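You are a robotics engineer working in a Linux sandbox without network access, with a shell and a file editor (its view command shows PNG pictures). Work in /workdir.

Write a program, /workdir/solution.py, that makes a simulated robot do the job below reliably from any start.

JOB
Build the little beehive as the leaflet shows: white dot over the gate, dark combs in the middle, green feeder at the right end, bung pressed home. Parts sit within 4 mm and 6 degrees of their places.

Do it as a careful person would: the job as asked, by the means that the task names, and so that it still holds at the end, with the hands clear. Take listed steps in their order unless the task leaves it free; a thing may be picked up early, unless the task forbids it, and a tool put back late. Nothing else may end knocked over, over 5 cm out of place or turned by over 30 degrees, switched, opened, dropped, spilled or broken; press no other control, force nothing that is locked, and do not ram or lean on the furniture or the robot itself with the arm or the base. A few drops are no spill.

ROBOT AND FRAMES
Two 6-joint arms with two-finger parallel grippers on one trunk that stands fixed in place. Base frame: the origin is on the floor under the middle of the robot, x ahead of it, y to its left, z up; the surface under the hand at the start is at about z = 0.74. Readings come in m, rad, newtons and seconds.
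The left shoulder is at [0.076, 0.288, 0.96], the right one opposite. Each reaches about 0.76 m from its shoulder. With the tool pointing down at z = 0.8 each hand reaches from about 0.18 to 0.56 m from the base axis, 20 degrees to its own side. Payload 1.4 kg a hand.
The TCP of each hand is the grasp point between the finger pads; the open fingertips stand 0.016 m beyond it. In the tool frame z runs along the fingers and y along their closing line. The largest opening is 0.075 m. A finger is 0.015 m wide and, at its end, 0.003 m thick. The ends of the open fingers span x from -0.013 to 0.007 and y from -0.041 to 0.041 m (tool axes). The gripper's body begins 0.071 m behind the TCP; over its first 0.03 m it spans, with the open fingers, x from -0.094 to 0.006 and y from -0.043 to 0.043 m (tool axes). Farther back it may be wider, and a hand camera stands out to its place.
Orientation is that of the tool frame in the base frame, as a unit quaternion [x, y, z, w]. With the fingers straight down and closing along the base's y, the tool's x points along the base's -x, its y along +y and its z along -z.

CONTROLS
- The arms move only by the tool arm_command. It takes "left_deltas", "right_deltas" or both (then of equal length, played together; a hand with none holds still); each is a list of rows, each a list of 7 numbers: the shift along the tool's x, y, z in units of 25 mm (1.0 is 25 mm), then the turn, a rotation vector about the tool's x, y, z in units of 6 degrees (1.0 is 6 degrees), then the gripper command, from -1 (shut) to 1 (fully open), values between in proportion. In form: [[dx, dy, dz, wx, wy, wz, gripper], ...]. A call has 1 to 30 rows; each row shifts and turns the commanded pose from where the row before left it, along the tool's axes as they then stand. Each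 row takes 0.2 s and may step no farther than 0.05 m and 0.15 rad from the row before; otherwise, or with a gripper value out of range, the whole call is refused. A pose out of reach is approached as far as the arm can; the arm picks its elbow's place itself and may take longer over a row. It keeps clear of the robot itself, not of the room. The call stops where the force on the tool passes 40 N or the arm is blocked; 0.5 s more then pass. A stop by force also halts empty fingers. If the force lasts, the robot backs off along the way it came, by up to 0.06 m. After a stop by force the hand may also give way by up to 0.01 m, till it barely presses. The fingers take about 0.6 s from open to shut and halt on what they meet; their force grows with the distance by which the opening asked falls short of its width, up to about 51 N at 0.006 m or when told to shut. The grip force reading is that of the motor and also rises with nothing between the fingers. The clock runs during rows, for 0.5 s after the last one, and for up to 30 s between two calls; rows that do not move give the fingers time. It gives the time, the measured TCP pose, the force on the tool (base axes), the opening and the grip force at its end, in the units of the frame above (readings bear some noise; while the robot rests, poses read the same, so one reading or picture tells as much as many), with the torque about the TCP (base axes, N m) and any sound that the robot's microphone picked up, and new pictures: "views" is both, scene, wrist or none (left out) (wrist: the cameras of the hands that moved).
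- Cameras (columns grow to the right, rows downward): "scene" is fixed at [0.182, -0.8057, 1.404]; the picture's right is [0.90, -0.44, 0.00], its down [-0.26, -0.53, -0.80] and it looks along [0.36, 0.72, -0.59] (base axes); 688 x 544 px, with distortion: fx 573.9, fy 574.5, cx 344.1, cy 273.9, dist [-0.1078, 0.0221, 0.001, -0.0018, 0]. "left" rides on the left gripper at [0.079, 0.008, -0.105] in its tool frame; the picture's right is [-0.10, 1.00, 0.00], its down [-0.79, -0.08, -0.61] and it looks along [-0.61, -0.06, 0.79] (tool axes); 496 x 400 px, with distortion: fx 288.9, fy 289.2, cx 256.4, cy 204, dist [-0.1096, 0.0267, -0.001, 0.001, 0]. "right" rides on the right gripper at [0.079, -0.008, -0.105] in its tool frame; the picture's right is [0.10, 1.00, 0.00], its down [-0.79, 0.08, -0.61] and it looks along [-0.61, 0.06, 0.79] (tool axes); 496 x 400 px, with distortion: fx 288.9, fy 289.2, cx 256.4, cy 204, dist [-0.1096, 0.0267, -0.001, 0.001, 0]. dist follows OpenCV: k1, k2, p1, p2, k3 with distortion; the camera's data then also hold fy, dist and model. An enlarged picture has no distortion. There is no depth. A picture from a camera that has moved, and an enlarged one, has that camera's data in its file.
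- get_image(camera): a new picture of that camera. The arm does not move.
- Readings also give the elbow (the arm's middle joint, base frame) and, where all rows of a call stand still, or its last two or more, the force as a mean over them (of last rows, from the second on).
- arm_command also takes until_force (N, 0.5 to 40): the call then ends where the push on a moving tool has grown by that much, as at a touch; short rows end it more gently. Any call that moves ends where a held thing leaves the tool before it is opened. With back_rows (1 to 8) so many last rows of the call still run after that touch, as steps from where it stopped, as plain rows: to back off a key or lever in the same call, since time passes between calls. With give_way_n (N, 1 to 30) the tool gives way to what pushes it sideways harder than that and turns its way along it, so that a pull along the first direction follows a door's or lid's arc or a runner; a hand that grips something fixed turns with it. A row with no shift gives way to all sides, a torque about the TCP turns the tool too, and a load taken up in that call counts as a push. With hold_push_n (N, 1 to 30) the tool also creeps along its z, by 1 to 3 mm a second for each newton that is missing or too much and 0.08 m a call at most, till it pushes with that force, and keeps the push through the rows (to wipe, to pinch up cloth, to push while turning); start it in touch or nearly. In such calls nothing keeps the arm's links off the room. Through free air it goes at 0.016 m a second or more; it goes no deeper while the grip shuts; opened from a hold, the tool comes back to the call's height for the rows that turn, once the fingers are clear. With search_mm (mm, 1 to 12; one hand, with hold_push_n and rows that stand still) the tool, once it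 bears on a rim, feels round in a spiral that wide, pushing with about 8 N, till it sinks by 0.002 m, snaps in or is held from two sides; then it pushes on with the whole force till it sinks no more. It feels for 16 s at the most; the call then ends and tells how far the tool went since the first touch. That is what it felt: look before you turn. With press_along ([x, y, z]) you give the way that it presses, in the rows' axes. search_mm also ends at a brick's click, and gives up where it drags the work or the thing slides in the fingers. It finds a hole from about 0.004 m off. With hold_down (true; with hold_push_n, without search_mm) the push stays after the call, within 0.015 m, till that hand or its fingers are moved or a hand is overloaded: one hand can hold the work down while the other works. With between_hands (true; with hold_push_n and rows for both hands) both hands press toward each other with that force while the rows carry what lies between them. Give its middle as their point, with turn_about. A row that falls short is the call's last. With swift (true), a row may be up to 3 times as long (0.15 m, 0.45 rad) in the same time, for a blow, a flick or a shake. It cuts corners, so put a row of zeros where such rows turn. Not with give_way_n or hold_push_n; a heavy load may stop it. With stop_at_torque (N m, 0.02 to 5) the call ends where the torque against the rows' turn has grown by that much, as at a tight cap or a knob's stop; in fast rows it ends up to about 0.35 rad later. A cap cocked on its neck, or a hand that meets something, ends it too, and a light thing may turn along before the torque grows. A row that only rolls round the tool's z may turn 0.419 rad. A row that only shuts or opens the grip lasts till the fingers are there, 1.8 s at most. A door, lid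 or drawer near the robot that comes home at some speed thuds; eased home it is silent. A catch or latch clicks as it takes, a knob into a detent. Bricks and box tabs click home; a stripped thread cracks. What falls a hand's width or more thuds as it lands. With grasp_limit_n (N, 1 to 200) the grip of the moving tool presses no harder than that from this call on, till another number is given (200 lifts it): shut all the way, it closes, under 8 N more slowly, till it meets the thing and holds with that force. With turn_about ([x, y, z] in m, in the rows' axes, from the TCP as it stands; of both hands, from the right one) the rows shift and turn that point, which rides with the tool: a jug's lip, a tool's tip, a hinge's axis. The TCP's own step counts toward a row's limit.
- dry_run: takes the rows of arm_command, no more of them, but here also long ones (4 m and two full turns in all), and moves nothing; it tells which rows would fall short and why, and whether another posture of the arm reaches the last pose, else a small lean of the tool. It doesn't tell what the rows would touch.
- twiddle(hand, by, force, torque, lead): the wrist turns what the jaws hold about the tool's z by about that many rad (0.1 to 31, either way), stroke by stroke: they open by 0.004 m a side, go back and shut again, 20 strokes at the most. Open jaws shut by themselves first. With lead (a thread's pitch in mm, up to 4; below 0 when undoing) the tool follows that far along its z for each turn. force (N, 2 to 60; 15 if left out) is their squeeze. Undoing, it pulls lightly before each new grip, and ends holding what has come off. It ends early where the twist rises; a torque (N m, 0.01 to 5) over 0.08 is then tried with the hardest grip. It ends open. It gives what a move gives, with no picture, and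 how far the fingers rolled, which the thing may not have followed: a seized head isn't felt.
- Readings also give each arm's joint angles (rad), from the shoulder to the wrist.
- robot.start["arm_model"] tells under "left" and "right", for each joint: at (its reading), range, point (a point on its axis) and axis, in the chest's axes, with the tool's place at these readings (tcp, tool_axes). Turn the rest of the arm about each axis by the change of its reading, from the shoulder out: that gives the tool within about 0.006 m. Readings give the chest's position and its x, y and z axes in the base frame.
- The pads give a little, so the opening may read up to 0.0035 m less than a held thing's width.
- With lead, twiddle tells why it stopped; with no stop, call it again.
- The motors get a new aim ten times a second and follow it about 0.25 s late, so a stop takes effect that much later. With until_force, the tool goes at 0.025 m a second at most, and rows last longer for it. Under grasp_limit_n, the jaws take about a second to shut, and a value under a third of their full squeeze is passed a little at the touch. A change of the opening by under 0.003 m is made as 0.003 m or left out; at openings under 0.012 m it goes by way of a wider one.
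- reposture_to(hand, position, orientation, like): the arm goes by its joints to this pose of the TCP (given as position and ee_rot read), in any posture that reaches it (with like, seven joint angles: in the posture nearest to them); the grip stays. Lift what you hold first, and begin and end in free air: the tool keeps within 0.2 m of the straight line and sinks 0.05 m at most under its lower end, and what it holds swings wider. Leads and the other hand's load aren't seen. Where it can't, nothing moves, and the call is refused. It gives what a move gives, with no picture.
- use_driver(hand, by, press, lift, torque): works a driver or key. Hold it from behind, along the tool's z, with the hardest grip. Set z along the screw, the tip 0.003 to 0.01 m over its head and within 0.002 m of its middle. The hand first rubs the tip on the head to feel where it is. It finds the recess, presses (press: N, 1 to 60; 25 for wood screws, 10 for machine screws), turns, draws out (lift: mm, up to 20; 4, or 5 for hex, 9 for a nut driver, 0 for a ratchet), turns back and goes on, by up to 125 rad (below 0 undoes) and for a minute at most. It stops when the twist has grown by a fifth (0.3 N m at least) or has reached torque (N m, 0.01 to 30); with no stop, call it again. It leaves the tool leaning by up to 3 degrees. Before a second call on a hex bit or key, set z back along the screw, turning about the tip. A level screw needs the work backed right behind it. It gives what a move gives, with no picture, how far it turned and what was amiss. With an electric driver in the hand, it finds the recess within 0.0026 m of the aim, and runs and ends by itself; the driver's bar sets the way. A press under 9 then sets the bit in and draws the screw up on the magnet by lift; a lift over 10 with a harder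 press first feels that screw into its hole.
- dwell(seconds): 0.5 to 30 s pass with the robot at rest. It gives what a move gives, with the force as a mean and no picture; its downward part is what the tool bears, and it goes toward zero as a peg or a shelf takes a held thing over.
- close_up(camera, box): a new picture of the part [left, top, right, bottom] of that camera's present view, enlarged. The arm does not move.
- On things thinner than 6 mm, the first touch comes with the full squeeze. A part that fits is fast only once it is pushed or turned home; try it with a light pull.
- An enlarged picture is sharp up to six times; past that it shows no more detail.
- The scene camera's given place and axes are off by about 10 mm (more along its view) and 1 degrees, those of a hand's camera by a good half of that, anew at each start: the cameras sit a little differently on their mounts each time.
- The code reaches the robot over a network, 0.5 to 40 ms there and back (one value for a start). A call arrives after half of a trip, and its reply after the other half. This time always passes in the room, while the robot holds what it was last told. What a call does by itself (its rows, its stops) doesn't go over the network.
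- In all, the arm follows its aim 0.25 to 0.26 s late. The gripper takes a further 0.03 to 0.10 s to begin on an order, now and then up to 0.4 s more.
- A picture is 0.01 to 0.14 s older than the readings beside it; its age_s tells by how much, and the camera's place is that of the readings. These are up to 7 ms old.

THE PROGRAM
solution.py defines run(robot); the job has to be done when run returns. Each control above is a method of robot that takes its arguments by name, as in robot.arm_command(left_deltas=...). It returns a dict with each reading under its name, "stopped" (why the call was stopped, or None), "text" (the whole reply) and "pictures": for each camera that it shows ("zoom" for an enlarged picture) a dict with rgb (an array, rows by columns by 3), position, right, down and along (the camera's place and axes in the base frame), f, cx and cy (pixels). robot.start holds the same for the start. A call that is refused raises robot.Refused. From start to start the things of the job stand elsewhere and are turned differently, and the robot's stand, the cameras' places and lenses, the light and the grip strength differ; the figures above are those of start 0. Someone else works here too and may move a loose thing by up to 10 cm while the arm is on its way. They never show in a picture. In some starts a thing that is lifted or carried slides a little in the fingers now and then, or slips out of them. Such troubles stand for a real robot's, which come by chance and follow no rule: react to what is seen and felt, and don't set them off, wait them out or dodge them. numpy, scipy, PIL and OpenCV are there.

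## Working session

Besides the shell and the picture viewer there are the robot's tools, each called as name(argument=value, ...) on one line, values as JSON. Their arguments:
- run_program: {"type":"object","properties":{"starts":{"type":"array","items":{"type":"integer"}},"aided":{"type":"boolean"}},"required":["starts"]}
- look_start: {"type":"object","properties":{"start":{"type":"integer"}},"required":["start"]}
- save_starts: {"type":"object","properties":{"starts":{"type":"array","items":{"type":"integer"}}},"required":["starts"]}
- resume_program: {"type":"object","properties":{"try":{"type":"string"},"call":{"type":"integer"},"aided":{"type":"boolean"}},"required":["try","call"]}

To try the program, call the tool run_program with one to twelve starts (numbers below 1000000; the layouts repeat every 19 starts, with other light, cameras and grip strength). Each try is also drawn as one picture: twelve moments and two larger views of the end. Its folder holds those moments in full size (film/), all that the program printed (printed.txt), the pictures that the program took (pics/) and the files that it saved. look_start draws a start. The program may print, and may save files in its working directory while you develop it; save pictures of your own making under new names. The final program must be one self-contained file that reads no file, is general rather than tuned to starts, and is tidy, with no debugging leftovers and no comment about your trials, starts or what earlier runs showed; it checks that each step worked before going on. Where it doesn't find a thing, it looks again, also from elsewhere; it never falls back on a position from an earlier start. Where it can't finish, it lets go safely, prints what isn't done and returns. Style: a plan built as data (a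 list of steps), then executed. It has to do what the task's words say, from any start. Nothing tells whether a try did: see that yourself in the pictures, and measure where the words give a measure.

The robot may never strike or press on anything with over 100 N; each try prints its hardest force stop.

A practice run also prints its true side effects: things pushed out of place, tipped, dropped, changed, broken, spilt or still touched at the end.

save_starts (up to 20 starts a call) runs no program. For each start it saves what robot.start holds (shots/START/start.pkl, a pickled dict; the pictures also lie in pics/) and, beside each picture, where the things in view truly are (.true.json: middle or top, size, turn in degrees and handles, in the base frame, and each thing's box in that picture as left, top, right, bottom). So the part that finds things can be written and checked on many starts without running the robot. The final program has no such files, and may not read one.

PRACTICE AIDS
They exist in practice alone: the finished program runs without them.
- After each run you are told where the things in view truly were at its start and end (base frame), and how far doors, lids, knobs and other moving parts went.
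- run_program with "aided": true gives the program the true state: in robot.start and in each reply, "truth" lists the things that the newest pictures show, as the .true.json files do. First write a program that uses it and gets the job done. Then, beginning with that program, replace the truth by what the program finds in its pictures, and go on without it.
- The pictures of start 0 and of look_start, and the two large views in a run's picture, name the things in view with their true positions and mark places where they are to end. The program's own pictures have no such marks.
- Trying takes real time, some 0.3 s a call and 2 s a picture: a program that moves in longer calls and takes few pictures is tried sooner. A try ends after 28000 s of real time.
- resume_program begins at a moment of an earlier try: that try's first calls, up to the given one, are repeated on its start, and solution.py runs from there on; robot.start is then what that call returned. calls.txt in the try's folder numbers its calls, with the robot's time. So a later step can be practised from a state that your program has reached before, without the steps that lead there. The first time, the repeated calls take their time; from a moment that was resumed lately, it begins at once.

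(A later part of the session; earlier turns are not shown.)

```bash
cd /workdir/dev; cat s1_kin.py s2_shape.py
```

```text
import math

import cv2
import numpy as np
from scipy.spatial.transform import Rotation

# ---------------------------------------------------------------- geometry

UP = np.array([0.0, 0.0, 1.0])


def rot(v):
    return cv2.Rodrigues(np.asarray(v, float).reshape(3, 1))[0]


def rotvec(R):
    return Rotation.from_matrix(R).as_rotvec()


def rx(a):
    return rot([a, 0, 0])


def ry(a):
    return rot([0, a, 0])


def rz(a):
    return rot([0, 0, a])


def pose(p=(0, 0, 0), R=None):
    T = np.eye(4)
    T[:3, 3] = p
    if R is not None:
        T[:3, :3] = R
    return T


def flat(x, y, z, yaw):
    return pose((x, y, z), rz(yaw))


def inv(T):
    R = T[:3, :3].T
    return pose(-R @ T[:3, 3], R)


def apply(T, P):
    return np.asarray(P, float) @ T[:3, :3].T + T[:3, 3]


def shifted(T, d):
    return pose(T[:3, 3] + np.asarray(d, float), T[:3, :3])


def yaw_of(T):
    return math.atan2(T[1, 0] - T[0, 1], T[0, 0] + T[1, 1])


def tilt_of(T):
    return math.acos(min(1.0, max(-1.0, T[2, 2])))


def wrap(a, period=2 * math.pi):
    return (a + period / 2) % period - period / 2


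def unit(v):
    v = np.asarray(v, float)
    return v / (np.linalg.norm(v, axis=-1, keepdims=True) + 1e-12)


def gap(A, B):
    """Distance and angle between two poses."""
    return np.linalg.norm(A[:3, 3] - B[:3, 3]), np.linalg.norm(rotvec(A[:3, :3].T @ B[:3, :3]))


def nudge(d):
    return pose(d[:3], rot(d[3:]))


def twist(A, B):
    """The shift and turn, in the axes of one pose, that lead to another."""
    D = inv(A) @ B
    return np.r_[D[:3, 3], rotvec(D[:3, :3])]


def adjoint(T):
    R = T[:3, :3]
    return np.block([[R, np.cross(T[:3, 3], R.T).T], [0 * R, R]])


def blend(A, B, t):
    R = A[:3, :3] @ rot(t * rotvec(A[:3, :3].T @ B[:3, :3]))
    return pose(A[:3, 3] + t * (B[:3, 3] - A[:3, 3]), R)


# ---------------------------------------------------------------- arm kinematics

SIDE = {"left": 1.0, "right": -1.0}
OTHER = {"left": "right", "right": "left"}
UPPER, FORE, BEND, WRIST, HIP = 0.264, 0.2523, 0.24, 0.0744, 0.02
LIMBS = ((UPPER, 42, 0), (FORE, 38, 25), (WRIST, 35, 45))
TCP = np.array([0.044, 0.0, 0.1658])
LOW = np.array([-2.5, -1.53, 0.24, -1.535, -1.535, -2.059])
HIGH = np.array([2.5, 2.05, 3.05, 1.535, 1.535, 2.059])


def shoulder(hand):
    return np.array([0.06, 0.3 * SIDE[hand], 0.96])


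def joints_of(hand, angles):
    """The six moving joints, with the same signs for both arms."""
    s, q = -SIDE[hand], angles
    return np.array([s * q[0], q[1], q[3], q[4], s * (q[5] - math.pi / 2), s * q[6]])


def chain(hand, q):
    """For joint angles (..., 6): the tool pose, and a point on each joint's axis with the axis itself."""
    q = np.asarray(q, float)
    c, s = np.cos(q)[..., None], np.sin(q)[..., None]
    out = c[..., 0, :] * [1, 0, 0] + s[..., 0, :] * [0, 1, 0]
    across = np.cross(UP, out)
    points = [shoulder(hand) + 0 * out, shoulder(hand) + HIP * out]
    for length, a in ((UPPER, q[..., 1:2]), (FORE, q[..., 1:2] + q[..., 2:3] - BEND), (WRIST, q[..., 1:4].sum(-1)[..., None])):
        along = np.sin(a) * out + np.cos(a) * UP
        points.append(points[-1] + length * along)
    hinge = np.cross(across, along)
    y, z = c[..., 4, :] * across + s[..., 4, :] * along, c[..., 4, :] * along - s[..., 4, :] * across
    T = np.zeros(q.shape[:-1] + (4, 4))
    T[..., :3, :3] = np.stack([c[..., 5, :] * hinge + s[..., 5, :] * y, c[..., 5, :] * y - s[..., 5, :] * hinge, z], -1)
    T[..., :3, 3], T[..., 3, 3] = points[-1] + T[..., :3, :3] @ TCP, 1.0
    return T, np.stack(points + points[-1:], -2), np.stack([UP + 0 * out, across, across, across, hinge, z], -2)


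def fk(hand, q):
    return chain(hand, q)[0]


def jacobian(hand, q):
    T, points, axes = chain(hand, q)
    return np.vstack([np.cross(axes, T[:3, 3] - points).T, axes.T])


def ik(hand, T, offset=0.0):
    """Joint readings for tool poses (..., 4, 4), and their least margin to a limit in rad."""
    R = T[..., :3, :3]
    w = T[..., :3, 3] - R @ TCP - shoulder(hand)
    q0 = np.arctan2(w[..., 1], w[..., 0])
    c, s = np.cos(q0)[..., None], np.sin(q0)[..., None]
    out, across, up = c * R[..., 0, :] + s * R[..., 1, :], c * R[..., 1, :] - s * R[..., 0, :], R[..., 2, :]
    pitch = np.arctan2(out[..., 2], up[..., 2]) % (2 * math.pi)
    q4 = -np.arcsin(np.clip(across[..., 2], -1, 1))
    q5 = np.arctan2(across[..., 0], across[..., 1])
    r = np.hypot(w[..., 0], w[..., 1]) - HIP - WRIST * np.sin(pitch)
    z = w[..., 2] - WRIST * np.cos(pitch)
    cosine = (r * r + z * z - UPPER ** 2 - FORE ** 2) / (2 * UPPER * FORE)
    bend = np.arccos(np.clip(cosine, -1, 1))
    q1 = np.arctan2(r, z) - np.arctan2(FORE * np.sin(bend), UPPER + FORE * np.cos(bend))
    q = np.stack([q0, q1, bend + BEND, pitch - q1 - bend - BEND, q4, q5], -1) - offset
    margin = np.minimum(q - LOW, HIGH - q)
    margin[..., 2] = 0.6 * margin[..., 2] - 2 * np.maximum(cosine - 1, 0)
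    return q, margin.min(-1)


def tool_axes(heading, lean=0.0, side=0.0):
    """Fingers down and leaning towards the heading; the camera trails behind."""
    return rz(heading) @ ry(math.pi - lean) @ rx(side)
from s1_kin import *  #dev
from scipy.spatial import ConvexHull

# ---------------------------------------------------------------- solid models (mm)

TABLE_Z = 0.74
RACK_SLOTS = 41 * (np.arange(6) - 2.5)
ANY, TABLE, PINE, BLUE, YELLOW, RED, GREEN, DARK, TEAK, WHITE, BLACK, WAX, CORK, BAR = range(14)


def block(x, y, z, stuff):
    return np.array([[i, j, k] for i in x for j in y for k in z], float), stuff


def prism(axis, span, outline, stuff):
    """A convex outline in the other two axes, drawn out along the given one."""
    return np.array([np.insert(np.array(p, float), axis, s) for s in span for p in outline]), stuff


def circle(radius, n=24):
    a = 2 * math.pi * np.arange(n + 1) / n
    return radius * np.c_[np.cos(a), np.sin(a)]


def mirrored(solids, axis):
    flip = np.where(np.arange(3) == axis, -1.0, 1.0)
    return solids + [(v * flip, stuff) for v, stuff in solids]


class Shape:
    """A union of convex solids: can be hit by rays, and knows points along its edges."""

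    def __init__(self, solids, spacing=0.0015):
        self.verts = np.vstack([v for v, _ in solids]) / 1000
        planes, owner, edges, first = [], [], [], 0
        for index, (v, _) in enumerate(solids):
            v = v / 1000
            faces = ConvexHull(v).equations
            faces = faces[np.unique(np.round(faces, 5) + 0.0, axis=0, return_index=True)[1]]
            on = np.abs(v @ faces[:, :3].T + faces[:, 3]) < 1e-7
            for i, j in zip(*np.nonzero(np.triu(on.astype(int) @ on.T.astype(int), 1) >= 2)):
                a, b = np.nonzero(on[i] & on[j])[0][:2]
                edges.append((first + i, first + j, len(owner) + a, len(owner) + b))
            planes.append(faces)
            owner += [index] * len(faces)
            first += len(v)
        self.planes, self.owner = np.vstack(planes), np.array(owner)
        self.starts = np.nonzero(np.diff(self.owner, prepend=-1))[0]
        self.stuff = np.array([stuff for _, stuff in solids])
        self.lo, self.hi = self.verts.min(0), self.verts.max(0)
        self.centre, self.radius = (self.lo + self.hi) / 2, np.linalg.norm(self.hi - self.lo) / 2
        self.corners = block(*zip(self.lo, self.hi), ANY)[0]
        self.edges = np.array(edges)
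        start = self.verts[self.edges[:, 0]]
        along = self.verts[self.edges[:, 1]] - start
        count = np.maximum(1, (np.linalg.norm(along, axis=1) / spacing).astype(int))
        edge = np.repeat(np.arange(len(edges)), count)
        part = np.concatenate([(np.arange(n) + 0.5) / n for n in count])
        points = start[edge] + part[:, None] * along[edge]
        normals = self.planes[self.edges[edge, 2:], :3]
        keep = self.depth(points + 5e-5 * normals.sum(1)) > 0
        self.edge, self.part, self.points = edge[keep], part[keep], points[keep]
        self.normals, self.tangent = normals[keep], unit(along)[self.edge]
        self.to_end = (np.minimum(part, 1 - part) * np.linalg.norm(along, axis=1)[edge])[keep]
        self.spacing = spacing

    def depth(self, P):
        """Roughly the distance of points from the shape; negative inside."""
        d = P @ self.planes[:, :3].T + self.planes[:, 3]
        return np.maximum.reduceat(d, self.starts, axis=1).min(1)

    def hit(self, origin, rays):
        """Distance along each ray and the index of the face that it meets first."""
        a = (self.planes[:, :3] @ origin + self.planes[:, 3]).astype(np.float32)
        b = (rays @ self.planes[:, :3].T).astype(np.float32)
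        t = -a / np.where(np.abs(b) < 1e-9, 1e-9, b)
        entering = np.where(b <= -1e-9, t, -9.0)
        enter = np.maximum.reduceat(entering, self.starts, axis=1)
        leave = np.minimum.reduceat(np.where(b > -1e-9, t, 9.0), self.starts, axis=1)
        enter[(enter > leave) | (enter < 0)] = np.inf
        solid = enter.argmin(1)
        face = np.where(self.owner == solid[:, None], entering, -99.0).argmax(1)
        return enter[np.arange(len(rays)), solid], face


def floor_shape():
    side = prism(1, (-33, 67), [(119.4, 16), (130.2, 16), (130.2, 28), (122.4, 28), (119.4, 23)], PINE)
    back = prism(0, (-90, 90), [(91.3, 16), (102, 16), (102, 28), (94.3, 28), (91.3, 23)], PINE)
    post = [block((36.2, 43.6), (-78.5, -57.5), (16, 36), PINE)]
    for s in (-1, 1):
        cheek = [(4.7, 16), (10.5, 16), (10.5, 36), (6.2, 36), (4.7, 34)]
        post.append(prism(0, (24.2, 36.2), [(-68 + s * y, z) for y, z in cheek], PINE))
    return Shape([block((-131, 131), (-103, 103), (0, 16), PINE), back] + mirrored([side] + post, 0))


def box_shape():
    walls = [block((-104, 104), (67, 73), (0, 110), BLUE), block((-104, 104), (-73, -67), (10, 110), BLUE)]
    walls += mirrored([block((104, 118), (-73, 73), (0, 110), BLUE), block((24.5, 104), (-73, -67), (0, 10), BLUE)], 0)
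    teeth = [prism(1, (59, 67), [(x - 7.4, 97), (x + 7.4, 97), (x + 7.4, 107), (x + 4.5, 110), (x - 4.5, 110),
                                 (x - 7.4, 107)], PINE) for x in range(-68, 69, 34)]
    teeth += mirrored([prism(1, (59, 67), [(94.6, 97), (104, 97), (104, 110), (97.5, 110), (94.6, 107)], PINE)], 0)
    ledges = [block((-104, 104), (59, 67), (0, 97), PINE), block((-104, 104), (-67, -59), (10, 97), PINE)]
    dot = prism(1, (-73.3, -72), circle(20.3)[:-1] + [0, 65.4], WHITE)
    return Shape(walls + ledges + mirrored(teeth, 1) + [dot])


def frame_shape(wood, half):
    bars = [block((-9, 9), (-66, 66), (85, 97), wood), block((-7, 7), (-48, 48), (0, 7), wood)]
    return Shape(bars + mirrored([block((-7, 7), (48, 55), (0, 85), wood)], 1)
                 + [block((-half, half), (-48, 48), (7, 85), WAX)])


def feeder_shape():
    return Shape([block((-9, 9), (-66, 66), (85, 97), GREEN), block((-9.7, 9.7), (-54.7, 54.7), (0.5, 72), GREEN)]
                 + mirrored([block((-7, 7), (48, 55), (72, 85), GREEN)], 1))


def crown_shape():
    outer, inner = circle(26.2), circle(18)
    collar = [prism(2, (8, 24), [outer[k], outer[k + 1], inner[k + 1], inner[k]], PINE) for k in range(24)]
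    return Shape([block((-118, 118), (-73, 73), (0, 8), PINE), prism(2, (7, 8.1), inner[:-1], ANY)] + collar)


def roof_shape():
    return Shape([block((-130.5, 130.5), (-85.5, 85.5), (0, 65), YELLOW), block((-49, 49), (-10, 10), (65, 90), DARK)])


def bung_shape():
    return Shape([prism(2, (0, 14), circle(16)[:-1], CORK), prism(2, (14, 30), circle(19)[:-1], DARK)], 0.001)


def gate_shape():
    return Shape([block((-35, 35), (-4, 4), (10, 38), RED)] + mirrored([block((12, 35), (-4, 4), (0, 10), RED)], 0), 0.001)


def holder_shape():
    return Shape([block((-40, 40), (-22, 22), (0, 6), TEAK)] + mirrored([block((-40, 40), (5.5, 22), (6, 16), TEAK)], 1))


def rack_shape(loaded=False):
    bars = [block((x - 9, x + 9), (-66, 66), (94, 106), BAR) for x in RACK_SLOTS] * loaded
    bars += [block((x - 7, x + 7), (-55, 55), (9, 94), ANY) for x in RACK_SLOTS] * loaded
    rail = [block((-125, 125), (58.5, 70), (70, 94), TEAK)]
    rail += [block((max(x - 10, -125), min(x + 10, 125)), (58.5, 70), (94, 98), TEAK) for x in range(-123, 124, 41)]
    return Shape(mirrored([block((125, 133), (-70, 70), (0, 96), TEAK)], 0) + mirrored(rail, 1) + bars)


def finger_shape(sign):
    cuts = [(16, -5.2, 6.9, 0, 2.8), (-12.3, -25.9, 8.3, 0, 6.6), (-49.7, -64.5, 8.9, 3.7, 21.6), (-66, -80, 9, 4.5, 23)]
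    rings = [block((x0, x1), (sign * y0, sign * y1), (z,), BLACK)[0] for z, x0, x1, y0, y1 in cuts]
    return Shape([(np.vstack(rings[k:k + 2]), BLACK) for k in range(3)], 0.001)


def palm_shape(camera):
    """The gripper's body and motor, and the camera on its stalk."""
    cube = apply(camera, block((-12.5, 12.5), (-12.5, 12.5), (-25, -0.5), BLACK)[0] / 1000) * 1000
    ends = [block((x,), (y - 6, y + 6), (z - 6, z + 6), BLACK)[0] for x, y, z in ((-16, 0, -114), cube.mean(0))]
    motor = prism(2, (-200, -90), circle(31, 8)[:-1] + [-44, 0], BLACK)
    return Shape([block((-94, 6), (-43, 43), (-92, -64), BLACK), block((-100, -72), (-22, 22), (-118, -92), BLACK),
                  motor, (np.vstack(ends), BLACK), (cube, BLACK)], 0.012)


def link_shape(length, half, nose):
    return Shape([block((-half - nose, half), (-half, half), (-half, 1000 * length + half), ANY)], 0.04)


def leaflet_shape():
    board = prism(0, (-210, 210), [(-96.5, 0), (-93, 0), (55, 263), (52, 265)], WHITE)
    return Shape([board, block((-210, 210), (-90, 96.5), (0, 2), ANY)], 0.003)
```

```bash
cd /workdir/dev; cat s3_see.py
```

```text
from s2_shape import *  #dev

# ---------------------------------------------------------------- pictures


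class Body:
    """Something with a pose (a part, a piece of the robot, a camera), riding on its parent if it has one."""

    def __init__(self, name, shape=None, local=None, parent=None):
        self.name, self.shape, self.local, self.parent = name, shape, local, parent

    @property
    def T(self):
        return self.local if self.parent is None else self.parent.T @ self.local

    @T.setter
    def T(self, T):
        self.local = T if self.parent is None else inv(self.parent.T) @ T

    def attach(self, parent):
        T = self.T
        self.parent = parent
        self.T = T

    def line(self):
        return [self] + ([] if self.parent is None else self.parent.line())

    def link(self):
        """How the pose follows from the body's share of the filter's state."""
        return np.eye(6)

    def correct(self, change, found):
        self.local = self.local @ nudge(change) if found is None else found


class View:
    """One picture, and the camera that took it."""

    def __init__(self, picture, camera):
        self.camera = camera
        self.rgb = np.ascontiguousarray(picture["rgb"][..., :3])
        self.size = np.array(self.rgb.shape[1::-1])
        self.f = np.array([picture["f"], picture.get("fy", picture["f"])])
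        self.c = np.array([picture["cx"], picture["cy"]])
        self.dist = np.array(picture.get("dist", np.zeros(5)), float)
        self.soft = cv2.GaussianBlur(self.rgb.astype(np.float32), (0, 0), 0.7)

    def project(self, P):
        """Pixels and depths of points in the room."""
        Q = apply(inv(self.camera.T), P)
        z = np.maximum(Q[..., 2], 1e-3)
        x, y = np.clip(Q[..., 0] / z, -9, 9), np.clip(Q[..., 1] / z, -9, 9)
        k1, k2, p1, p2 = self.dist[:4]
        r = x * x + y * y
        k = 1 + k1 * r + k2 * r * r
        u = x * k + 2 * p1 * x * y + p2 * (r + 2 * x * x)
        v = y * k + 2 * p2 * x * y + p1 * (r + 2 * y * y)
        return np.stack([u, v], -1) * self.f + self.c, Q[..., 2]

    def rays(self, uv):
        xy = (np.asarray(uv, float) - self.c) / self.f
        xy = cv2.undistortPoints(xy.reshape(-1, 1, 2), np.eye(3), self.dist).reshape(-1, 2)
        return unit(np.c_[xy, np.ones(len(xy))]) @ self.camera.T[:3, :3].T

    def inside(self, uv, border=2):
        return ((uv >= border) & (uv <= self.size - 1 - border)).all(-1)


# Per material: bounds of log(red/green), log(blue/green) and the brightest channel; usual brightness.
PALETTE = {
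    ANY: (-9, 9, -9, 9, 0, 255, 130), TABLE: (0.02, 0.28, -0.32, -0.06, 25, 225, 130),
    PINE: (0.0, 0.34, -0.58, -0.16, 45, 255, 200), BLUE: (-0.65, -0.22, 0.10, 0.5, 20, 255, 170),
    YELLOW: (0.0, 0.32, -1.2, -0.45, 40, 255, 180), RED: (0.7, 1.8, -0.35, 0.15, 40, 255, 100),
    GREEN: (-0.85, -0.2, -0.7, -0.15, 5, 230, 125), DARK: (0.2, 0.62, -0.55, -0.08, 5, 135, 60),
    TEAK: (0.28, 0.62, -0.52, -0.26, 30, 220, 115), WHITE: (-0.08, 0.08, -0.08, 0.08, 110, 255, 250),
    BLACK: (-0.16, 0.08, -0.1, 0.18, 0, 115, 50), WAX: (0.03, 0.45, -1.05, -0.42, 15, 255, 140),
    CORK: (0.1, 0.45, -0.7, -0.25, 30, 230, 130), BAR: (-0.85, 0.62, -0.7, -0.08, 5, 255, 130)}
BOUNDS = np.array([PALETTE[k][:6] for k in range(len(PALETTE))], np.float32)
ALBEDO = np.array([PALETTE[k][6] for k in range(len(PALETTE))], np.float32)


def tones(colour):
    c = np.log(colour + 12)
    return c[..., 0] - c[..., 1], c[..., 2] - c[..., 1], colour.max(-1)


def suits(tone, stuff):
    """How well colours suit a material, from 0 to 1."""
    bounds, off = BOUNDS[stuff], 0.0
    for k, slack in enumerate((0.07, 0.07, 25.0)):
        off = off + (np.maximum(np.maximum(bounds[..., 2 * k] - tone[k], tone[k] - bounds[..., 2 * k + 1]), 0) / slack) ** 2
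    return np.exp(-off)


def sample(image, uv):
    """Bilinear lookup at pixels of shape (n, m, 2)."""
    uv = uv.astype(np.float32)
    return cv2.remap(image, uv[..., 0], uv[..., 1], cv2.INTER_LINEAR, borderMode=cv2.BORDER_REPLICATE)


def cast(origin, rays, bodies, own=None):
    """Distance, material, normal and body of what each ray meets first; ties go to `own`."""
    n = len(rays)
    best, stuff, normal, who = np.full(n, np.inf), np.full(n, ANY), np.tile(UP, (n, 1)), np.full(n, -1)
    for index, body in enumerate(bodies):
        shape, R = body.shape, body.T[:3, :3]
        o, d = (origin - body.T[:3, 3]) @ R, rays @ R
        with np.errstate(divide="ignore", invalid="ignore"):
            a, b = (shape.lo - 1e-4 - o) / d, (shape.hi + 1e-4 - o) / d
        near = np.nonzero(np.maximum(np.minimum(a, b).max(1), 0) < np.maximum(a, b).min(1))[0]
        if len(near):
            t, face = shape.hit(o, d[near])
            t = t + (0.0 if own is None or body is own else 0.003)
            first = t < best[near]
            near, face = near[first], face[first]
            best[near], stuff[near], who[near] = t[first], shape.stuff[shape.owner[face]], index
            normal[near] = shape.planes[face, :3] @ R.T
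    return best, stuff, normal, who


class Edges:
    """Points on the edges of a body that a view should show, with what lies on either side."""

    def __init__(self, view, body, bodies, pitch=6.0, most=450):
        self.view, self.body = view, body
        shape, R, eye = body.shape, body.T[:3, :3], view.camera.T[:3, 3]
        P = apply(body.T, shape.points)
        facing = np.einsum("nij,nj->ni", shape.normals, (eye - P) @ R) > 0
        smooth = (shape.normals[:, 0] * shape.normals[:, 1]).sum(1) > 0.9
        uv, z = view.project(P)
        i = np.nonzero(facing.any(1) & ~(smooth & facing.all(1)) & (z > 0.02) & view.inside(uv, 4))[0]
        step = view.project(P[i] + 1e-4 * shape.tangent[i] @ R.T)[0] - uv[i]
        pixels = np.linalg.norm(step, axis=1) * 1e4
        density = np.minimum(pixels * shape.spacing / pitch, 1.0) * (shape.to_end[i] * pixels > 1.5)
        density *= min(1.0, 2.0 * most / max(density.sum(), 1))
        chosen = np.diff(np.floor(np.cumsum(density) + 0.5), prepend=0) > 0
        i, tangent = i[chosen], unit(step[chosen])
        normal = np.c_[tangent[:, 1], -tangent[:, 0]]
        ray = P[i] - eye
        reach = np.linalg.norm(ray, axis=1)
        aside = 4e-5 * unit(np.cross(shape.tangent[i] @ R.T, ray))
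        aside *= np.sign(((view.project(P[i] + aside)[0] - uv[i]) * normal).sum(1))[:, None]
        t, stuff, face, who = (a.reshape(2, len(i), *a.shape[1:]) for a in
                               cast(eye, unit(np.vstack([ray - aside, ray + aside])), bodies, body))
        on = np.abs(t - reach) < 0.0008
        real = (stuff[0] != stuff[1]) | ((face[0] * face[1]).sum(1) < 0.9) | ~on.all(0)
        seen = on.any(0) & (t.min(0) > reach - 0.0008) & real
        self.index, self.normal, self.uv = i[seen], normal[seen], uv[i[seen]]
        self.points = shape.points[self.index]
        self.stuff, self.face, self.crease = stuff[:, seen], face[:, seen], on.all(0)[seen]
        self.length = (shape.spacing / density[chosen])[seen]
        self.count = len(self.index)

    def match(self, span, keep=5):
        """Finds the likeliest picture edges along each point's normal."""
        view = self.view
        s = np.arange(-span - 3, span + 4)
        line = self.uv[:, None] + s[None, :, None] * self.normal[:, None]
        along = 1.5 * np.c_[-self.normal[:, 1], self.normal[:, 0]][:, None]
        colour = (sample(view.soft, line - along) + sample(view.soft, line) + sample(view.soft, line + along)) / 3
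        slope = np.linalg.norm(colour[:, 2:] - colour[:, :-2], axis=2)
        before, middle, after = slope[:, 1:-3], slope[:, 2:-2], slope[:, 3:-1]
        behind, ahead = (colour[:, :-6] + colour[:, 1:-5]) / 2, (colour[:, 6:] + colour[:, 5:-1]) / 2
        contrast = middle / (np.linalg.norm(colour[:, 3:-3], axis=2) + 40)
        score = contrast ** 2 / (contrast ** 2 + 0.05 ** 2)
        score *= (middle >= before) & (middle > after) & view.inside(line[:, 3:-3], 1)
        score *= self.likeness(behind, ahead)
        place = s[3:-3] + 0.5 * (before - after) / np.minimum(before - 2 * middle + after, -1e-6)
        order = np.argsort(-score, axis=1)[:, :keep]
        self.score = np.take_along_axis(score, order, 1)
        self.place = np.where(self.score > 0, np.take_along_axis(place, order, 1), 0.0)
        self.lit = colour[:, span:span + 7].max((1, 2)) > 45

    def likeness(self, behind, ahead):
        """How well the colours on the two sides suit what should lie there."""
        sides = (tones(behind), tones(ahead))
        own = [suits(sides[k], self.stuff[k][:, None]) for k in (0, 1)]
        result = np.ones(behind.shape[:2])
        for k in (0, 1):
            other = self.stuff[1 - k]
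            same = suits(sides[k], other[:, None]) * (~np.isin(other, (ANY, PINE, TABLE)))[:, None]
            result *= np.where((self.stuff[k] == ANY)[:, None], 1 - 0.8 * same, 0.12 + 0.88 * own[k])
        light = np.log(ALBEDO[self.stuff] * (0.7 + 0.3 * np.clip(self.face[..., 2], 0, 1)))
        expected = np.where((self.stuff == ANY).any(0), 0.0, light[1] - light[0])[:, None]
        wrong = (np.abs(expected) > 0.22) & (expected * (ahead.sum(2) - behind.sum(2)) < 0)
        return result * np.where(wrong, 0.15, 1.0)

    def offsets(self):
        """How far each point has moved along its normal since it was matched."""
        uv = self.view.project(apply(self.body.T, self.points))[0]
        return ((uv - self.uv) * self.normal).sum(1)

    def pull(self, sigma):
        """Miss of each point in pixels and its weight, blending the candidates within sigma."""
        miss = self.place - self.offsets()[:, None]
        w = self.score * np.exp(-0.5 * (miss / sigma) ** 2)
        total = w.sum(1)
        return (w * miss).sum(1) / (total + 1e-9), total / (total + 0.15)

    def gradient(self):
        """Pixels along the normal per metre that each point moves in the room, and the points."""
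        P = apply(self.body.T, self.points)
        uv = self.view.project(P[:, None] + 1e-5 * np.vstack([np.zeros(3), np.eye(3)]))[0]
        return ((uv[:, 1:] - uv[:, :1]) * self.normal[:, None]).sum(2) * 1e5, P


def spread(mm, deg):
    """Covariance of a pose in its own axes, from standard deviations."""
    return np.diag(np.r_[np.broadcast_to(mm, 3) / 1000, np.radians(np.broadcast_to(deg, 3))] ** 2)


class Fit:
    """Moves free bodies till the edges of the shown ones lie on the edges in the pictures."""

    def __init__(self, views, shown, bodies, free, cov):
        self.views, self.shown, self.bodies, self.free = views, shown, bodies, free
        self.start = [body.local.copy() for body in free]
        self.root = np.linalg.cholesky(cov + 1e-12 * np.eye(len(cov)))
        self.u, self.H, self.edges = np.zeros(len(cov)), np.eye(len(cov)), []

    def place(self, u):
        """Sets the free bodies to a deviation from their start, counted in standard deviations."""
        self.u = u
        for body, start, d in zip(self.free, self.start, (self.root @ u).reshape(-1, 6)):
            body.local = start @ nudge(d)

    def collect(self, share, least, most):
        """Matches edges anew, searching that share of the doubt about each body's place in each picture."""
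        self.edges = []
        for view in self.views:
            for body in self.shown:
                edges = Edges(view, body, self.bodies)
                if edges.count >= 3:
                    edges.A, edges.scale = self.slopes(edges)
                    doubt = np.percentile(np.linalg.norm(edges.A, axis=1), 75)
                    edges.span = int(max(least, share * min(2.6 * doubt, most)))
                    edges.match(edges.span)
                    self.edges.append(edges)

    def slopes(self, edges):
        """Pixels along each normal per standard deviation of the free bodies, and per metre."""
        g, P = edges.gradient()
        J = np.zeros((edges.count, 6 * len(self.free)))
        riding, looking = edges.body.line(), edges.view.camera.line()
        for k, body in enumerate(self.free):
            sign = (body in riding) - (body in looking)
            if sign:
                T = body.T
                J[:, 6 * k:6 * k + 6] = sign * np.c_[g @ T[:3, :3], np.cross(P - T[:3, 3], g) @ T[:3, :3]]
        return J @ self.root, np.linalg.norm(g, axis=1)

    def vote(self, rng):
        """Tries many places within the doubt and goes to the one that explains the most edges."""
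        A, place, score = (np.vstack([getattr(e, name) for e in self.edges]) for name in ("A", "place", "score"))
        span = np.concatenate([np.full(e.count, e.span) for e in self.edges])
        weight = np.concatenate([np.where(e.stuff[0] != e.stuff[1], 1.0, 0.5) for e in self.edges])
        pick = rng.permutation(len(A))[:500]
        A, place, score, span, weight = A[pick], place[pick], score[pick], span[pick], weight[pick]
        _, size, ways = np.linalg.svd(A, full_matrices=False)
        ways, size = ways[size > 8][:14], size[size > 8][:14]
        if not len(ways):
            return
        A = A @ ways.T

        def rate(U, sigma):
            miss = (place - (U @ A.T)[..., None]).astype(np.float32)
            w = score * np.exp(-0.5 * (miss / sigma[:, None]) ** 2)
            return w.max(2) @ weight - 0.7 * (U * U).sum(1), miss, w

        U = rng.normal(size=(900, len(ways))) * np.linspace(0, 1.4, 900)[:, None]
        U *= np.minimum(1.0, 0.4 * np.linalg.norm(span) / size)
        U = U[np.argsort(-rate(U, np.maximum(2.0, 0.15 * span))[0])[:30]]
        for share in (0.25, 0.2, 0.15, 0.12, 0.09, 0.07, 0.05, 0.03):
            sigma = np.maximum(1.5, share * span)
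            _, miss, w = rate(U, sigma)
            total = w.sum(2)
            miss, w = (w * miss).sum(2) / (total + 1e-9), total / (total + 0.15) * weight / sigma ** 2
            H = (A.T * w[:, None]) @ A + np.eye(len(ways))
            U = U + np.linalg.solve(H, ((w * miss) @ A - U)[..., None])[..., 0]
        self.place(U[rate(U, np.full(len(A), 1.5))[0].argmax()] @ ways)

    def step(self, share):
        """One Gauss-Newton step; candidates count within that share of the searched span."""
        H, b = np.eye(len(self.u)), -self.u
        for edges in self.edges:
            sigma = max(1.0, share * edges.span)
            miss, w = edges.pull(sigma)
            w = w * np.minimum(1.0, edges.length / 0.012) / (0.7 * sigma ** 2 + (0.0004 * edges.scale) ** 2)
            H = H + edges.A.T @ (edges.A * w[:, None])
            b = b + edges.A.T @ (w * miss)
        self.H = H
        self.place(self.u + np.linalg.solve(H, b))

    def run(self, span):
        self.collect(1.0, 5, span)
        if self.edges:
            self.vote(np.random.default_rng(0))
            for share, least, shares in ((0.25, 5, (0.4, 0.3, 0.2, 0.15)), (0.0, 4, (0.3, 0.2, 0.2, 0.2))):
                self.collect(share, least, span)
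                for each in shares:
                    self.step(each)
        return self

    def undo(self):
        self.place(0 * self.u)

    def quality(self, body=None, view=None, creases=False):
        """The share of the expected outline that was found, and how many points were expected."""
        found = total = 0.0
        for edges in self.edges:
            if body in (None, edges.body) and view in (None, edges.view):
                near = np.abs(edges.place - edges.offsets()[:, None]) < 1.2 + 0.0005 * edges.scale[:, None]
                clear = ((edges.stuff[0] != edges.stuff[1]) | creases) & edges.lit
                found += np.minimum(1.0, 2 * (edges.score * near).max(1))[clear].sum()
                total += clear.sum()
        return found / max(total, 1.0), int(total)


class Belief:
    """A Kalman filter over all that is only roughly known: parts, cameras and the errors of the arms."""

    def __init__(self):
        self.P, self.slots = np.zeros((0, 0)), {}

    def reset(self, body, cov):
        if body not in self.slots:
            self.slots[body] = slice(len(self.P), len(self.P) + len(cov))
            self.P = np.pad(self.P, (0, len(cov)))
        self.fade(body, np.zeros(len(cov)), cov)

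    def fade(self, body, keep, cov):
        """Keeps a share of each of a body's errors and adds new doubt."""
        s = self.slots[body]
        self.P[s] *= np.reshape(keep, (-1, 1))
        self.P[:, s] *= keep
        self.P[s, s] += cov

    def links(self, bodies):
        """How the poses of these bodies follow from the filter's state."""
        G = np.zeros((6 * len(bodies), len(self.P)))
        for k, body in enumerate(bodies):
            G[6 * k:6 * k + 6, self.slots[body]] = body.link()
        return G

    def fit(self, views, shown, bodies, span=56):
        involved = [b for body in shown + [view.camera for view in views] for b in body.line()]
        free = [body for body in self.slots if body in involved]
        G = self.links(free)
        return Fit(views, shown, bodies, free, G @ self.P @ G.T).run(span)

    def absorb(self, fit):
        found = [body.local for body in fit.free]
        fit_u = fit.u
        fit.undo()
        K = np.linalg.solve(fit.root, self.links(fit.free) @ self.P).T
        change = K @ fit_u
        self.P = self.P - K @ (np.eye(len(fit_u)) - np.linalg.inv(fit.H)) @ K.T
        self.P = (self.P + self.P.T) / 2
        for body, s in self.slots.items():
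            body.correct(change[s], found[fit.free.index(body)] if body in fit.free else None)
        fit.u = fit_u

    def doubt(self, body, other):
        """Standard deviations of a body's pose as seen from another, in its own axes."""
        free = [b for b in self.slots if (b in body.line()) != (b in other.line())]
        J = np.hstack([(1 if b in body.line() else -1) * adjoint(inv(body.T) @ b.T) for b in free]) @ self.links(free)
        return np.sqrt(np.diag(J @ self.P @ J.T))
```

```bash
cd /workdir/dev; cat s4_arm.py
```

```text
from s3_see import *  #dev
import itertools

# ---------------------------------------------------------------- arms

OPEN = 0.075
CHOICES = np.array(list(itertools.product((0.0, 1.0), repeat=6)))
STIFFNESS = np.array([80.0, 80, 80, 10, 10, 10])
FLEX = 0.16  # how far the links give under a load, as a share of what the motors give
MASSES = ((1.4, 2), (1.2, 3), (0.4, 4), (0.9, 6))  # of each link, and how many joints bear it
LANDING = np.array([0.0010, 0.0025, 0.0025, 0.0022, 0.002, 0.002])


class Mishap(Exception):
    """Something did not go as expected; the step is looked at anew."""


def read_pose(reading, side):
    return pose(reading[side + "_position"], Rotation.from_quat(reading[side + "_ee_rot"]).as_matrix())


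def camera_pose(picture):
    axes = np.c_[picture["right"], picture["down"], picture["along"]]
    return pose(picture["position"], Rotation.from_matrix(axes).as_matrix())


def miss_of(T, goal):
    """The shift and turn, in the room's axes, that would take a pose to the goal."""
    return np.r_[goal[:3, 3] - T[:3, 3], rotvec(goal[:3, :3] @ T[:3, :3].T)]


class Servo:
    """Learns by how much the aims of an arm's joints must lead them, and where the commanded pose really is.

    State: per joint a bias, a dry friction, a friction that grows with the torque and a passing error;
    then the shift and turn of the commanded pose, and the weight in the hand.
    """
    PASSING, OFFSET, LOAD = slice(18, 24), slice(24, 30), 30

    def __init__(self, side, q):
        self.side = side
        self.x = np.r_[0, 2, -3, 0, 0, 0, 5, 6, 12, 8, 10.5, 11, 0, 140, 40, 60, 80, 0, np.zeros(13)] / 1000
        self.P = np.diag(np.r_[1.5, [4] * 5, 1.5, 3, 3, 3, 2, 2, 0, [35] * 4, 0, np.zeros(13)] ** 2) / 1e6
        self.restart(q)

    def forget(self, where, sigma):
        self.x[where] = self.P[where] = self.P[:, where] = 0.0
        self.P[where, where] = np.diag(np.square(sigma)) if np.ndim(sigma) else sigma ** 2

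    def restart(self, q):
        """The commanded pose is the measured one."""
        self.forget(self.OFFSET, [0.0015] * 3 + [0.004] * 3)
        self.command, self.sense = fk(self.side, q), np.zeros(6)
        self.pivot = pose(self.command[:3, 3])

    def bear(self, weight):
        self.forget(self.LOAD, 0.25 * weight)
        self.x[self.LOAD] = weight

    def offset(self):
        return self.pivot @ nudge(self.x[self.OFFSET]) @ inv(self.pivot)

    def aim(self):
        return ik(self.side, self.offset() @ self.command)[0]

    def rows(self, aim):
        """The steps of the commanded pose that lead to this aim."""
        goal = inv(self.offset()) @ fk(self.side, aim)
        length, angle = gap(self.command, goal)
        parts = int(max(length / 0.048, angle / 0.145)) + 1
        stops, self.command = [blend(self.command, goal, k / parts) for k in range(parts + 1)], goal
        return [twist(a, b) for a, b in zip(stops, stops[1:])]

    def terms(self, q, lever):
        """The lead per unit of each state; `lever` is the lead per newton in the hand."""
        T, points, axes = chain(self.side, q)
        middles = [*(points[1:4] + points[2:5]) / 2, apply(T, (-0.044, 0, -0.1))]
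        torque = sum(9.81 * mass * np.cross(axes, middle - points)[:, 2] * (np.arange(6) < joints)
                     for middle, (mass, joints) in zip(middles, MASSES))
        strain = np.abs(torque / STIFFNESS + self.x[self.LOAD] * lever)
        return np.c_[np.eye(6), np.diag(self.sense), np.diag(self.sense * strain), np.eye(6), np.zeros((6, 6)), lever]

    def pass_by(self, change):
        keep = np.ones(len(self.x))
        keep[self.PASSING] = np.exp(-np.abs(change) / 0.15 - np.linalg.norm(change) / 1.0)
        self.x, self.P = self.x * keep, self.P * keep * keep[:, None] + np.diag((1 - keep ** 2) * 0.003 ** 2)

    def learn(self, aim, q, lever, moved):
        H = self.terms(q, lever)
        surprise, J = (aim - q - H @ self.x)[moved], jacobian(self.side, aim)
        back = np.linalg.solve(J.T @ J + 1e-5 * np.eye(6), J.T)
        H[:, self.OFFSET] = -back @ adjoint(inv(pose(fk(self.side, aim)[:3, 3])) @ self.pivot)
        H, loose = H[moved], 0.0007 * back[moved, :3]
        S = H @ self.P @ H.T + loose @ loose.T + 0.0022 ** 2 * np.eye(len(H))
        S += np.diag(np.maximum(surprise ** 2 / 4 - np.diag(S), 0))
        K = np.linalg.solve(S, H @ self.P).T
        self.x, self.P = self.x + K @ surprise, self.P - K @ S @ K.T


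class Arm(Body):
    """A hand at its true pose; it learns how far its readings are off."""

    def __init__(self, side, robot, belief, on_reply):
        mount = inv(read_pose(robot.start, side)) @ camera_pose(robot.start["pictures"][side])
        super().__init__(side, palm_shape(mount))
        self.side, self.robot, self.belief, self.on_reply = side, robot, belief, on_reply
        self.error = np.zeros(18)  # joint offsets; shift and tilt of the shoulder; a passing error of the hand
        self.camera = Body(side + " camera", None, mount, self)
        self.fingers = [Body("finger", finger_shape(sign), None, self) for sign in (-1, 1)]
        self.limbs = [Body("limb", link_shape(*size)) for size in LIMBS]
        self.q, self.held = joints_of(side, robot.start[side + "_joint angles"]), None
        self.servo, self.flex = Servo(side, self.q), np.zeros(6)
        usual = ik(side, pose(shoulder(side) + [0.35, 0, -0.1], tool_axes(0)))[0]
        mix = np.eye(18)
        mix[6:9, :6] = -jacobian(side, usual)[:3]
        sigma = np.r_[0.008, 0.012, 0.012, 0.055, 0.035, 0.05, [0.004] * 3, [0.007] * 3, [0.001] * 3, [0.003] * 3]
        belief.reset(self, mix @ np.diag(sigma ** 2) @ mix.T)
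        belief.reset(self.camera, spread(4.5, 0.45))
        self.read(robot.start)
        self.opening = self.gap

    def base(self):
        at = pose(shoulder(self.side))
        return at @ nudge(self.error[6:12]) @ inv(at)

    def pose_at(self, q):
        return self.base() @ fk(self.side, q + self.error[:6] + self.flex) @ nudge(self.error[12:])

    def joints_for(self, T):
        return ik(self.side, inv(self.base()) @ T @ inv(nudge(self.error[12:])), self.error[:6] + self.flex)

    def joints_at(self, q):
        """Points on the joints from the shoulder to the wrist."""
        return apply(self.base(), chain(self.side, q + self.error[:6])[1][..., 1:5, :])

    def link(self):
        turn = np.kron(np.eye(2), self.local[:3, :3].T)
        return np.hstack([turn @ jacobian(self.side, self.q + self.error[:6]),
                          adjoint(inv(self.local) @ pose(shoulder(self.side))), np.eye(6)])

    def correct(self, change, found):
        self.error = self.error + change
        if found is not None:
            self.error[12:] = 0
            self.error[12:] = twist(self.pose_at(self.q), found)
        self.local = self.pose_at(self.q)

    def read(self, reading):
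        side, before = self.side, self.q
        q = joints_of(side, reading[side + "_joint angles"])
        weight = np.array([7.0, 7, 7, 1, 1, 1])
        J, miss = jacobian(side, q) * weight[:, None], miss_of(fk(side, q), read_pose(reading, side)) * weight
        self.q = q + np.linalg.solve(J.T @ J + np.eye(6), J.T @ miss)
        self.gap = reading[side + "_finger_gap"]
        moved = np.linalg.norm(self.q - before)
        if moved > 0.002:
            self.servo.pass_by(self.q - before)
            keep = math.exp(-moved / 0.6)
            self.error[12:] *= keep
            self.unsettle((1 - keep ** 2) * spread(1.0, 0.2) + spread(0.2, 0.04), keep)
        self.flex = -FLEX * self.effort(self.q, self.servo.x[Servo.LOAD] * UP)
        self.local = self.pose_at(self.q)
        for finger, sign in zip(self.fingers, (-1, 1)):
            finger.local = pose((0, sign * self.gap / 2, 0))
        points, across = self.joints_at(self.q), rz(self.q[0])[:, 1]
        for limb, a, b in zip(self.limbs, points, points[1:]):
            limb.local = pose(a, np.c_[np.cross(across, unit(b - a)), across, unit(b - a)])

    def effort(self, q, force):
        """How far the aim must lead each joint to put a force on what the hand holds."""
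        T, points, axes = chain(self.side, q + self.error[:6])
        middle = T[:3, 3] if self.held is None else apply(T @ self.held.local, self.held.shape.centre)
        return np.cross(axes, middle - points) @ force / STIFFNESS

    def bodies(self):
        return [self] + self.fingers + self.limbs

    def unsettle(self, cov, keep=1.0):
        """Adds to the doubt about where the hand is just now."""
        full = np.zeros((18, 18))
        full[12:, 12:] = cov
        self.belief.fade(self, np.r_[np.ones(12), np.full(6, keep)], full)

    def send(self, aims):
        """Plays joint aims as rows."""
        fingers = np.clip(2 * self.opening / OPEN - 1, -1, 1)
        rows = [[*(d[:3] / 0.025), *(d[3:] / math.radians(6)), fingers] for aim in aims for d in self.servo.rows(aim)]
        for first in range(0, len(rows), 30):
            reply = self.reply = self.robot.arm_command(**{self.side + "_deltas": np.array(rows[first:first + 30]).tolist()})
            self.on_reply(reply)
            if reply["stopped"]:
                self.servo.restart(self.q)
                raise Mishap(reply["stopped"])

    def led(self, q, push=0.0):
        """The aim that brings the joints to these readings, and then presses down with so many newtons."""
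        lever = self.effort(q, UP)
        return np.clip(q + self.servo.terms(q, lever) @ self.servo.x - push * lever, LOW + 0.012, HIGH - 0.012)

    def learn(self, aim, moved):
        self.servo.learn(aim, self.q, self.effort(self.q, UP), moved)

    def follow(self, path, learn=True):
        """Goes through joint readings, one a row, aiming ahead of each joint by its friction."""
        start, last, aims = self.q, self.q, []
        for q in path:
            self.servo.sense = np.clip(self.servo.sense + (q - last) / 0.002, -1, 1)
            aims.append(self.led(q))
            last = q
        self.send(aims + aims[-1:])
        if learn:
            self.learn(aims[-1], (np.abs(self.servo.sense) > 0.9) & (np.abs(path - start).max(0) > 0.004))

    def glide(self, goal, step=0.012, learn=True):
        """Goes straight to a pose."""
        length, angle = gap(self.T, goal)
        n = int(max(length, angle / 3) / step) + 2
        q, margin = self.joints_for(np.array([blend(self.T, goal, (k + 1) / n) for k in range(n)]))
        if margin.min() < -0.06:
            raise Mishap("out of reach")
        self.follow(q, learn)

    def motions(self, offset):
        """How each joint moves a pose that rides on the hand."""
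        J = jacobian(self.side, self.q + self.error[:6])
        J[:3] += np.cross(J[3:].T, self.T[:3, :3] @ offset[:3, 3]).T
        return J

    def settle(self, goal, within, offset=np.eye(4), tries=8, hover=0.0):
        """Brings a pose that rides on the hand to the goal, moving no more joints than is worth it.

        With `hover` it stays that far above, on the arc along which the shoulder alone will dip it to the goal.
        """
        within = np.r_[np.array(within[:3]) / 1000, np.radians(within[3:])]
        axes = np.kron(np.eye(2), rz(-yaw_of(goal)) if goal[2, 2] > 0.9 else rz(-self.q[0] + self.q[5])) / within[:, None]
        stuck, extra = np.zeros(6), np.zeros(6)
        for left in range(tries, -1, -1):
            J, before, shear = self.motions(offset), self.q, np.eye(6)
            if hover:
                shear[:, 2] = np.where(np.arange(6) == 2, 1.0, -J[:, 1] / J[2, 1])
            miss = axes @ (shear @ miss_of(self.T @ offset, goal) + np.r_[hover * UP, 0, 0, 0])
            if np.abs(miss).max() < 1 or not left:
                return np.abs(miss).max()
            A = (axes @ shear @ J) * CHOICES[:, None]
            steps = np.linalg.solve(A.transpose(0, 2, 1) @ A + 400 * np.eye(6), (miss @ A)[..., None])
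            cost = ((miss - (A @ steps)[..., 0]) ** 2).sum(1) + ((A * LANDING) ** 2).sum((1, 2)) + 0.02 * CHOICES.sum(1)
            step = np.clip(steps[1 + cost[1:].argmin(), :, 0], -0.1, 0.1)
            sense = np.sign(np.round(step, 6))
            extra = np.where(stuck * sense > 0, extra + 1.3 * LANDING, 0.0)
            self.servo.sense = np.zeros(6)
            rest = self.led(before + step)
            self.servo.sense = sense
            aim = self.led(before + step) + extra * sense
            self.send([(aim + self.servo.aim()) / 2, aim, aim, aim, rest])
            stuck = sense * ((self.q - before) * sense < 0.3 * np.abs(step))
            self.learn(aim, (sense != 0) & (stuck == 0))
            self.servo.sense = np.zeros(6)

    def ease_to(self, aim, step=0.025):
        last = self.servo.aim()
        n = int(np.abs(aim - last).max() / step) + 2
        self.send([last + (aim - last) * (k + 1) / n for k in range(n)] + [aim])

    def dip(self, q, offset, depth):
        """Lowers a pose that rides on the hand by the shoulder alone; friction holds the other joints."""
        self.servo.sense = np.eye(6)[1]
        self.ease_to(self.led(q - depth / self.motions(offset)[2, 1] * self.servo.sense), 0.015)

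    def press(self, force, q):
        """Presses down on what the hand bears on at these joint readings."""
        self.servo.sense = np.clip(-force * self.effort(q, UP) / 0.004, -1, 1)
        self.ease_to(self.led(q, force * (1 + FLEX)))

    def relax(self, q, weight=0.0):
        """Rests at these joint readings."""
        self.servo.sense = np.zeros(6)
        self.servo.bear(weight)
        self.ease_to(self.led(q), 0.04)

    def grip(self, opening):
        self.opening = opening
        self.send([self.servo.aim()] * 3)
```

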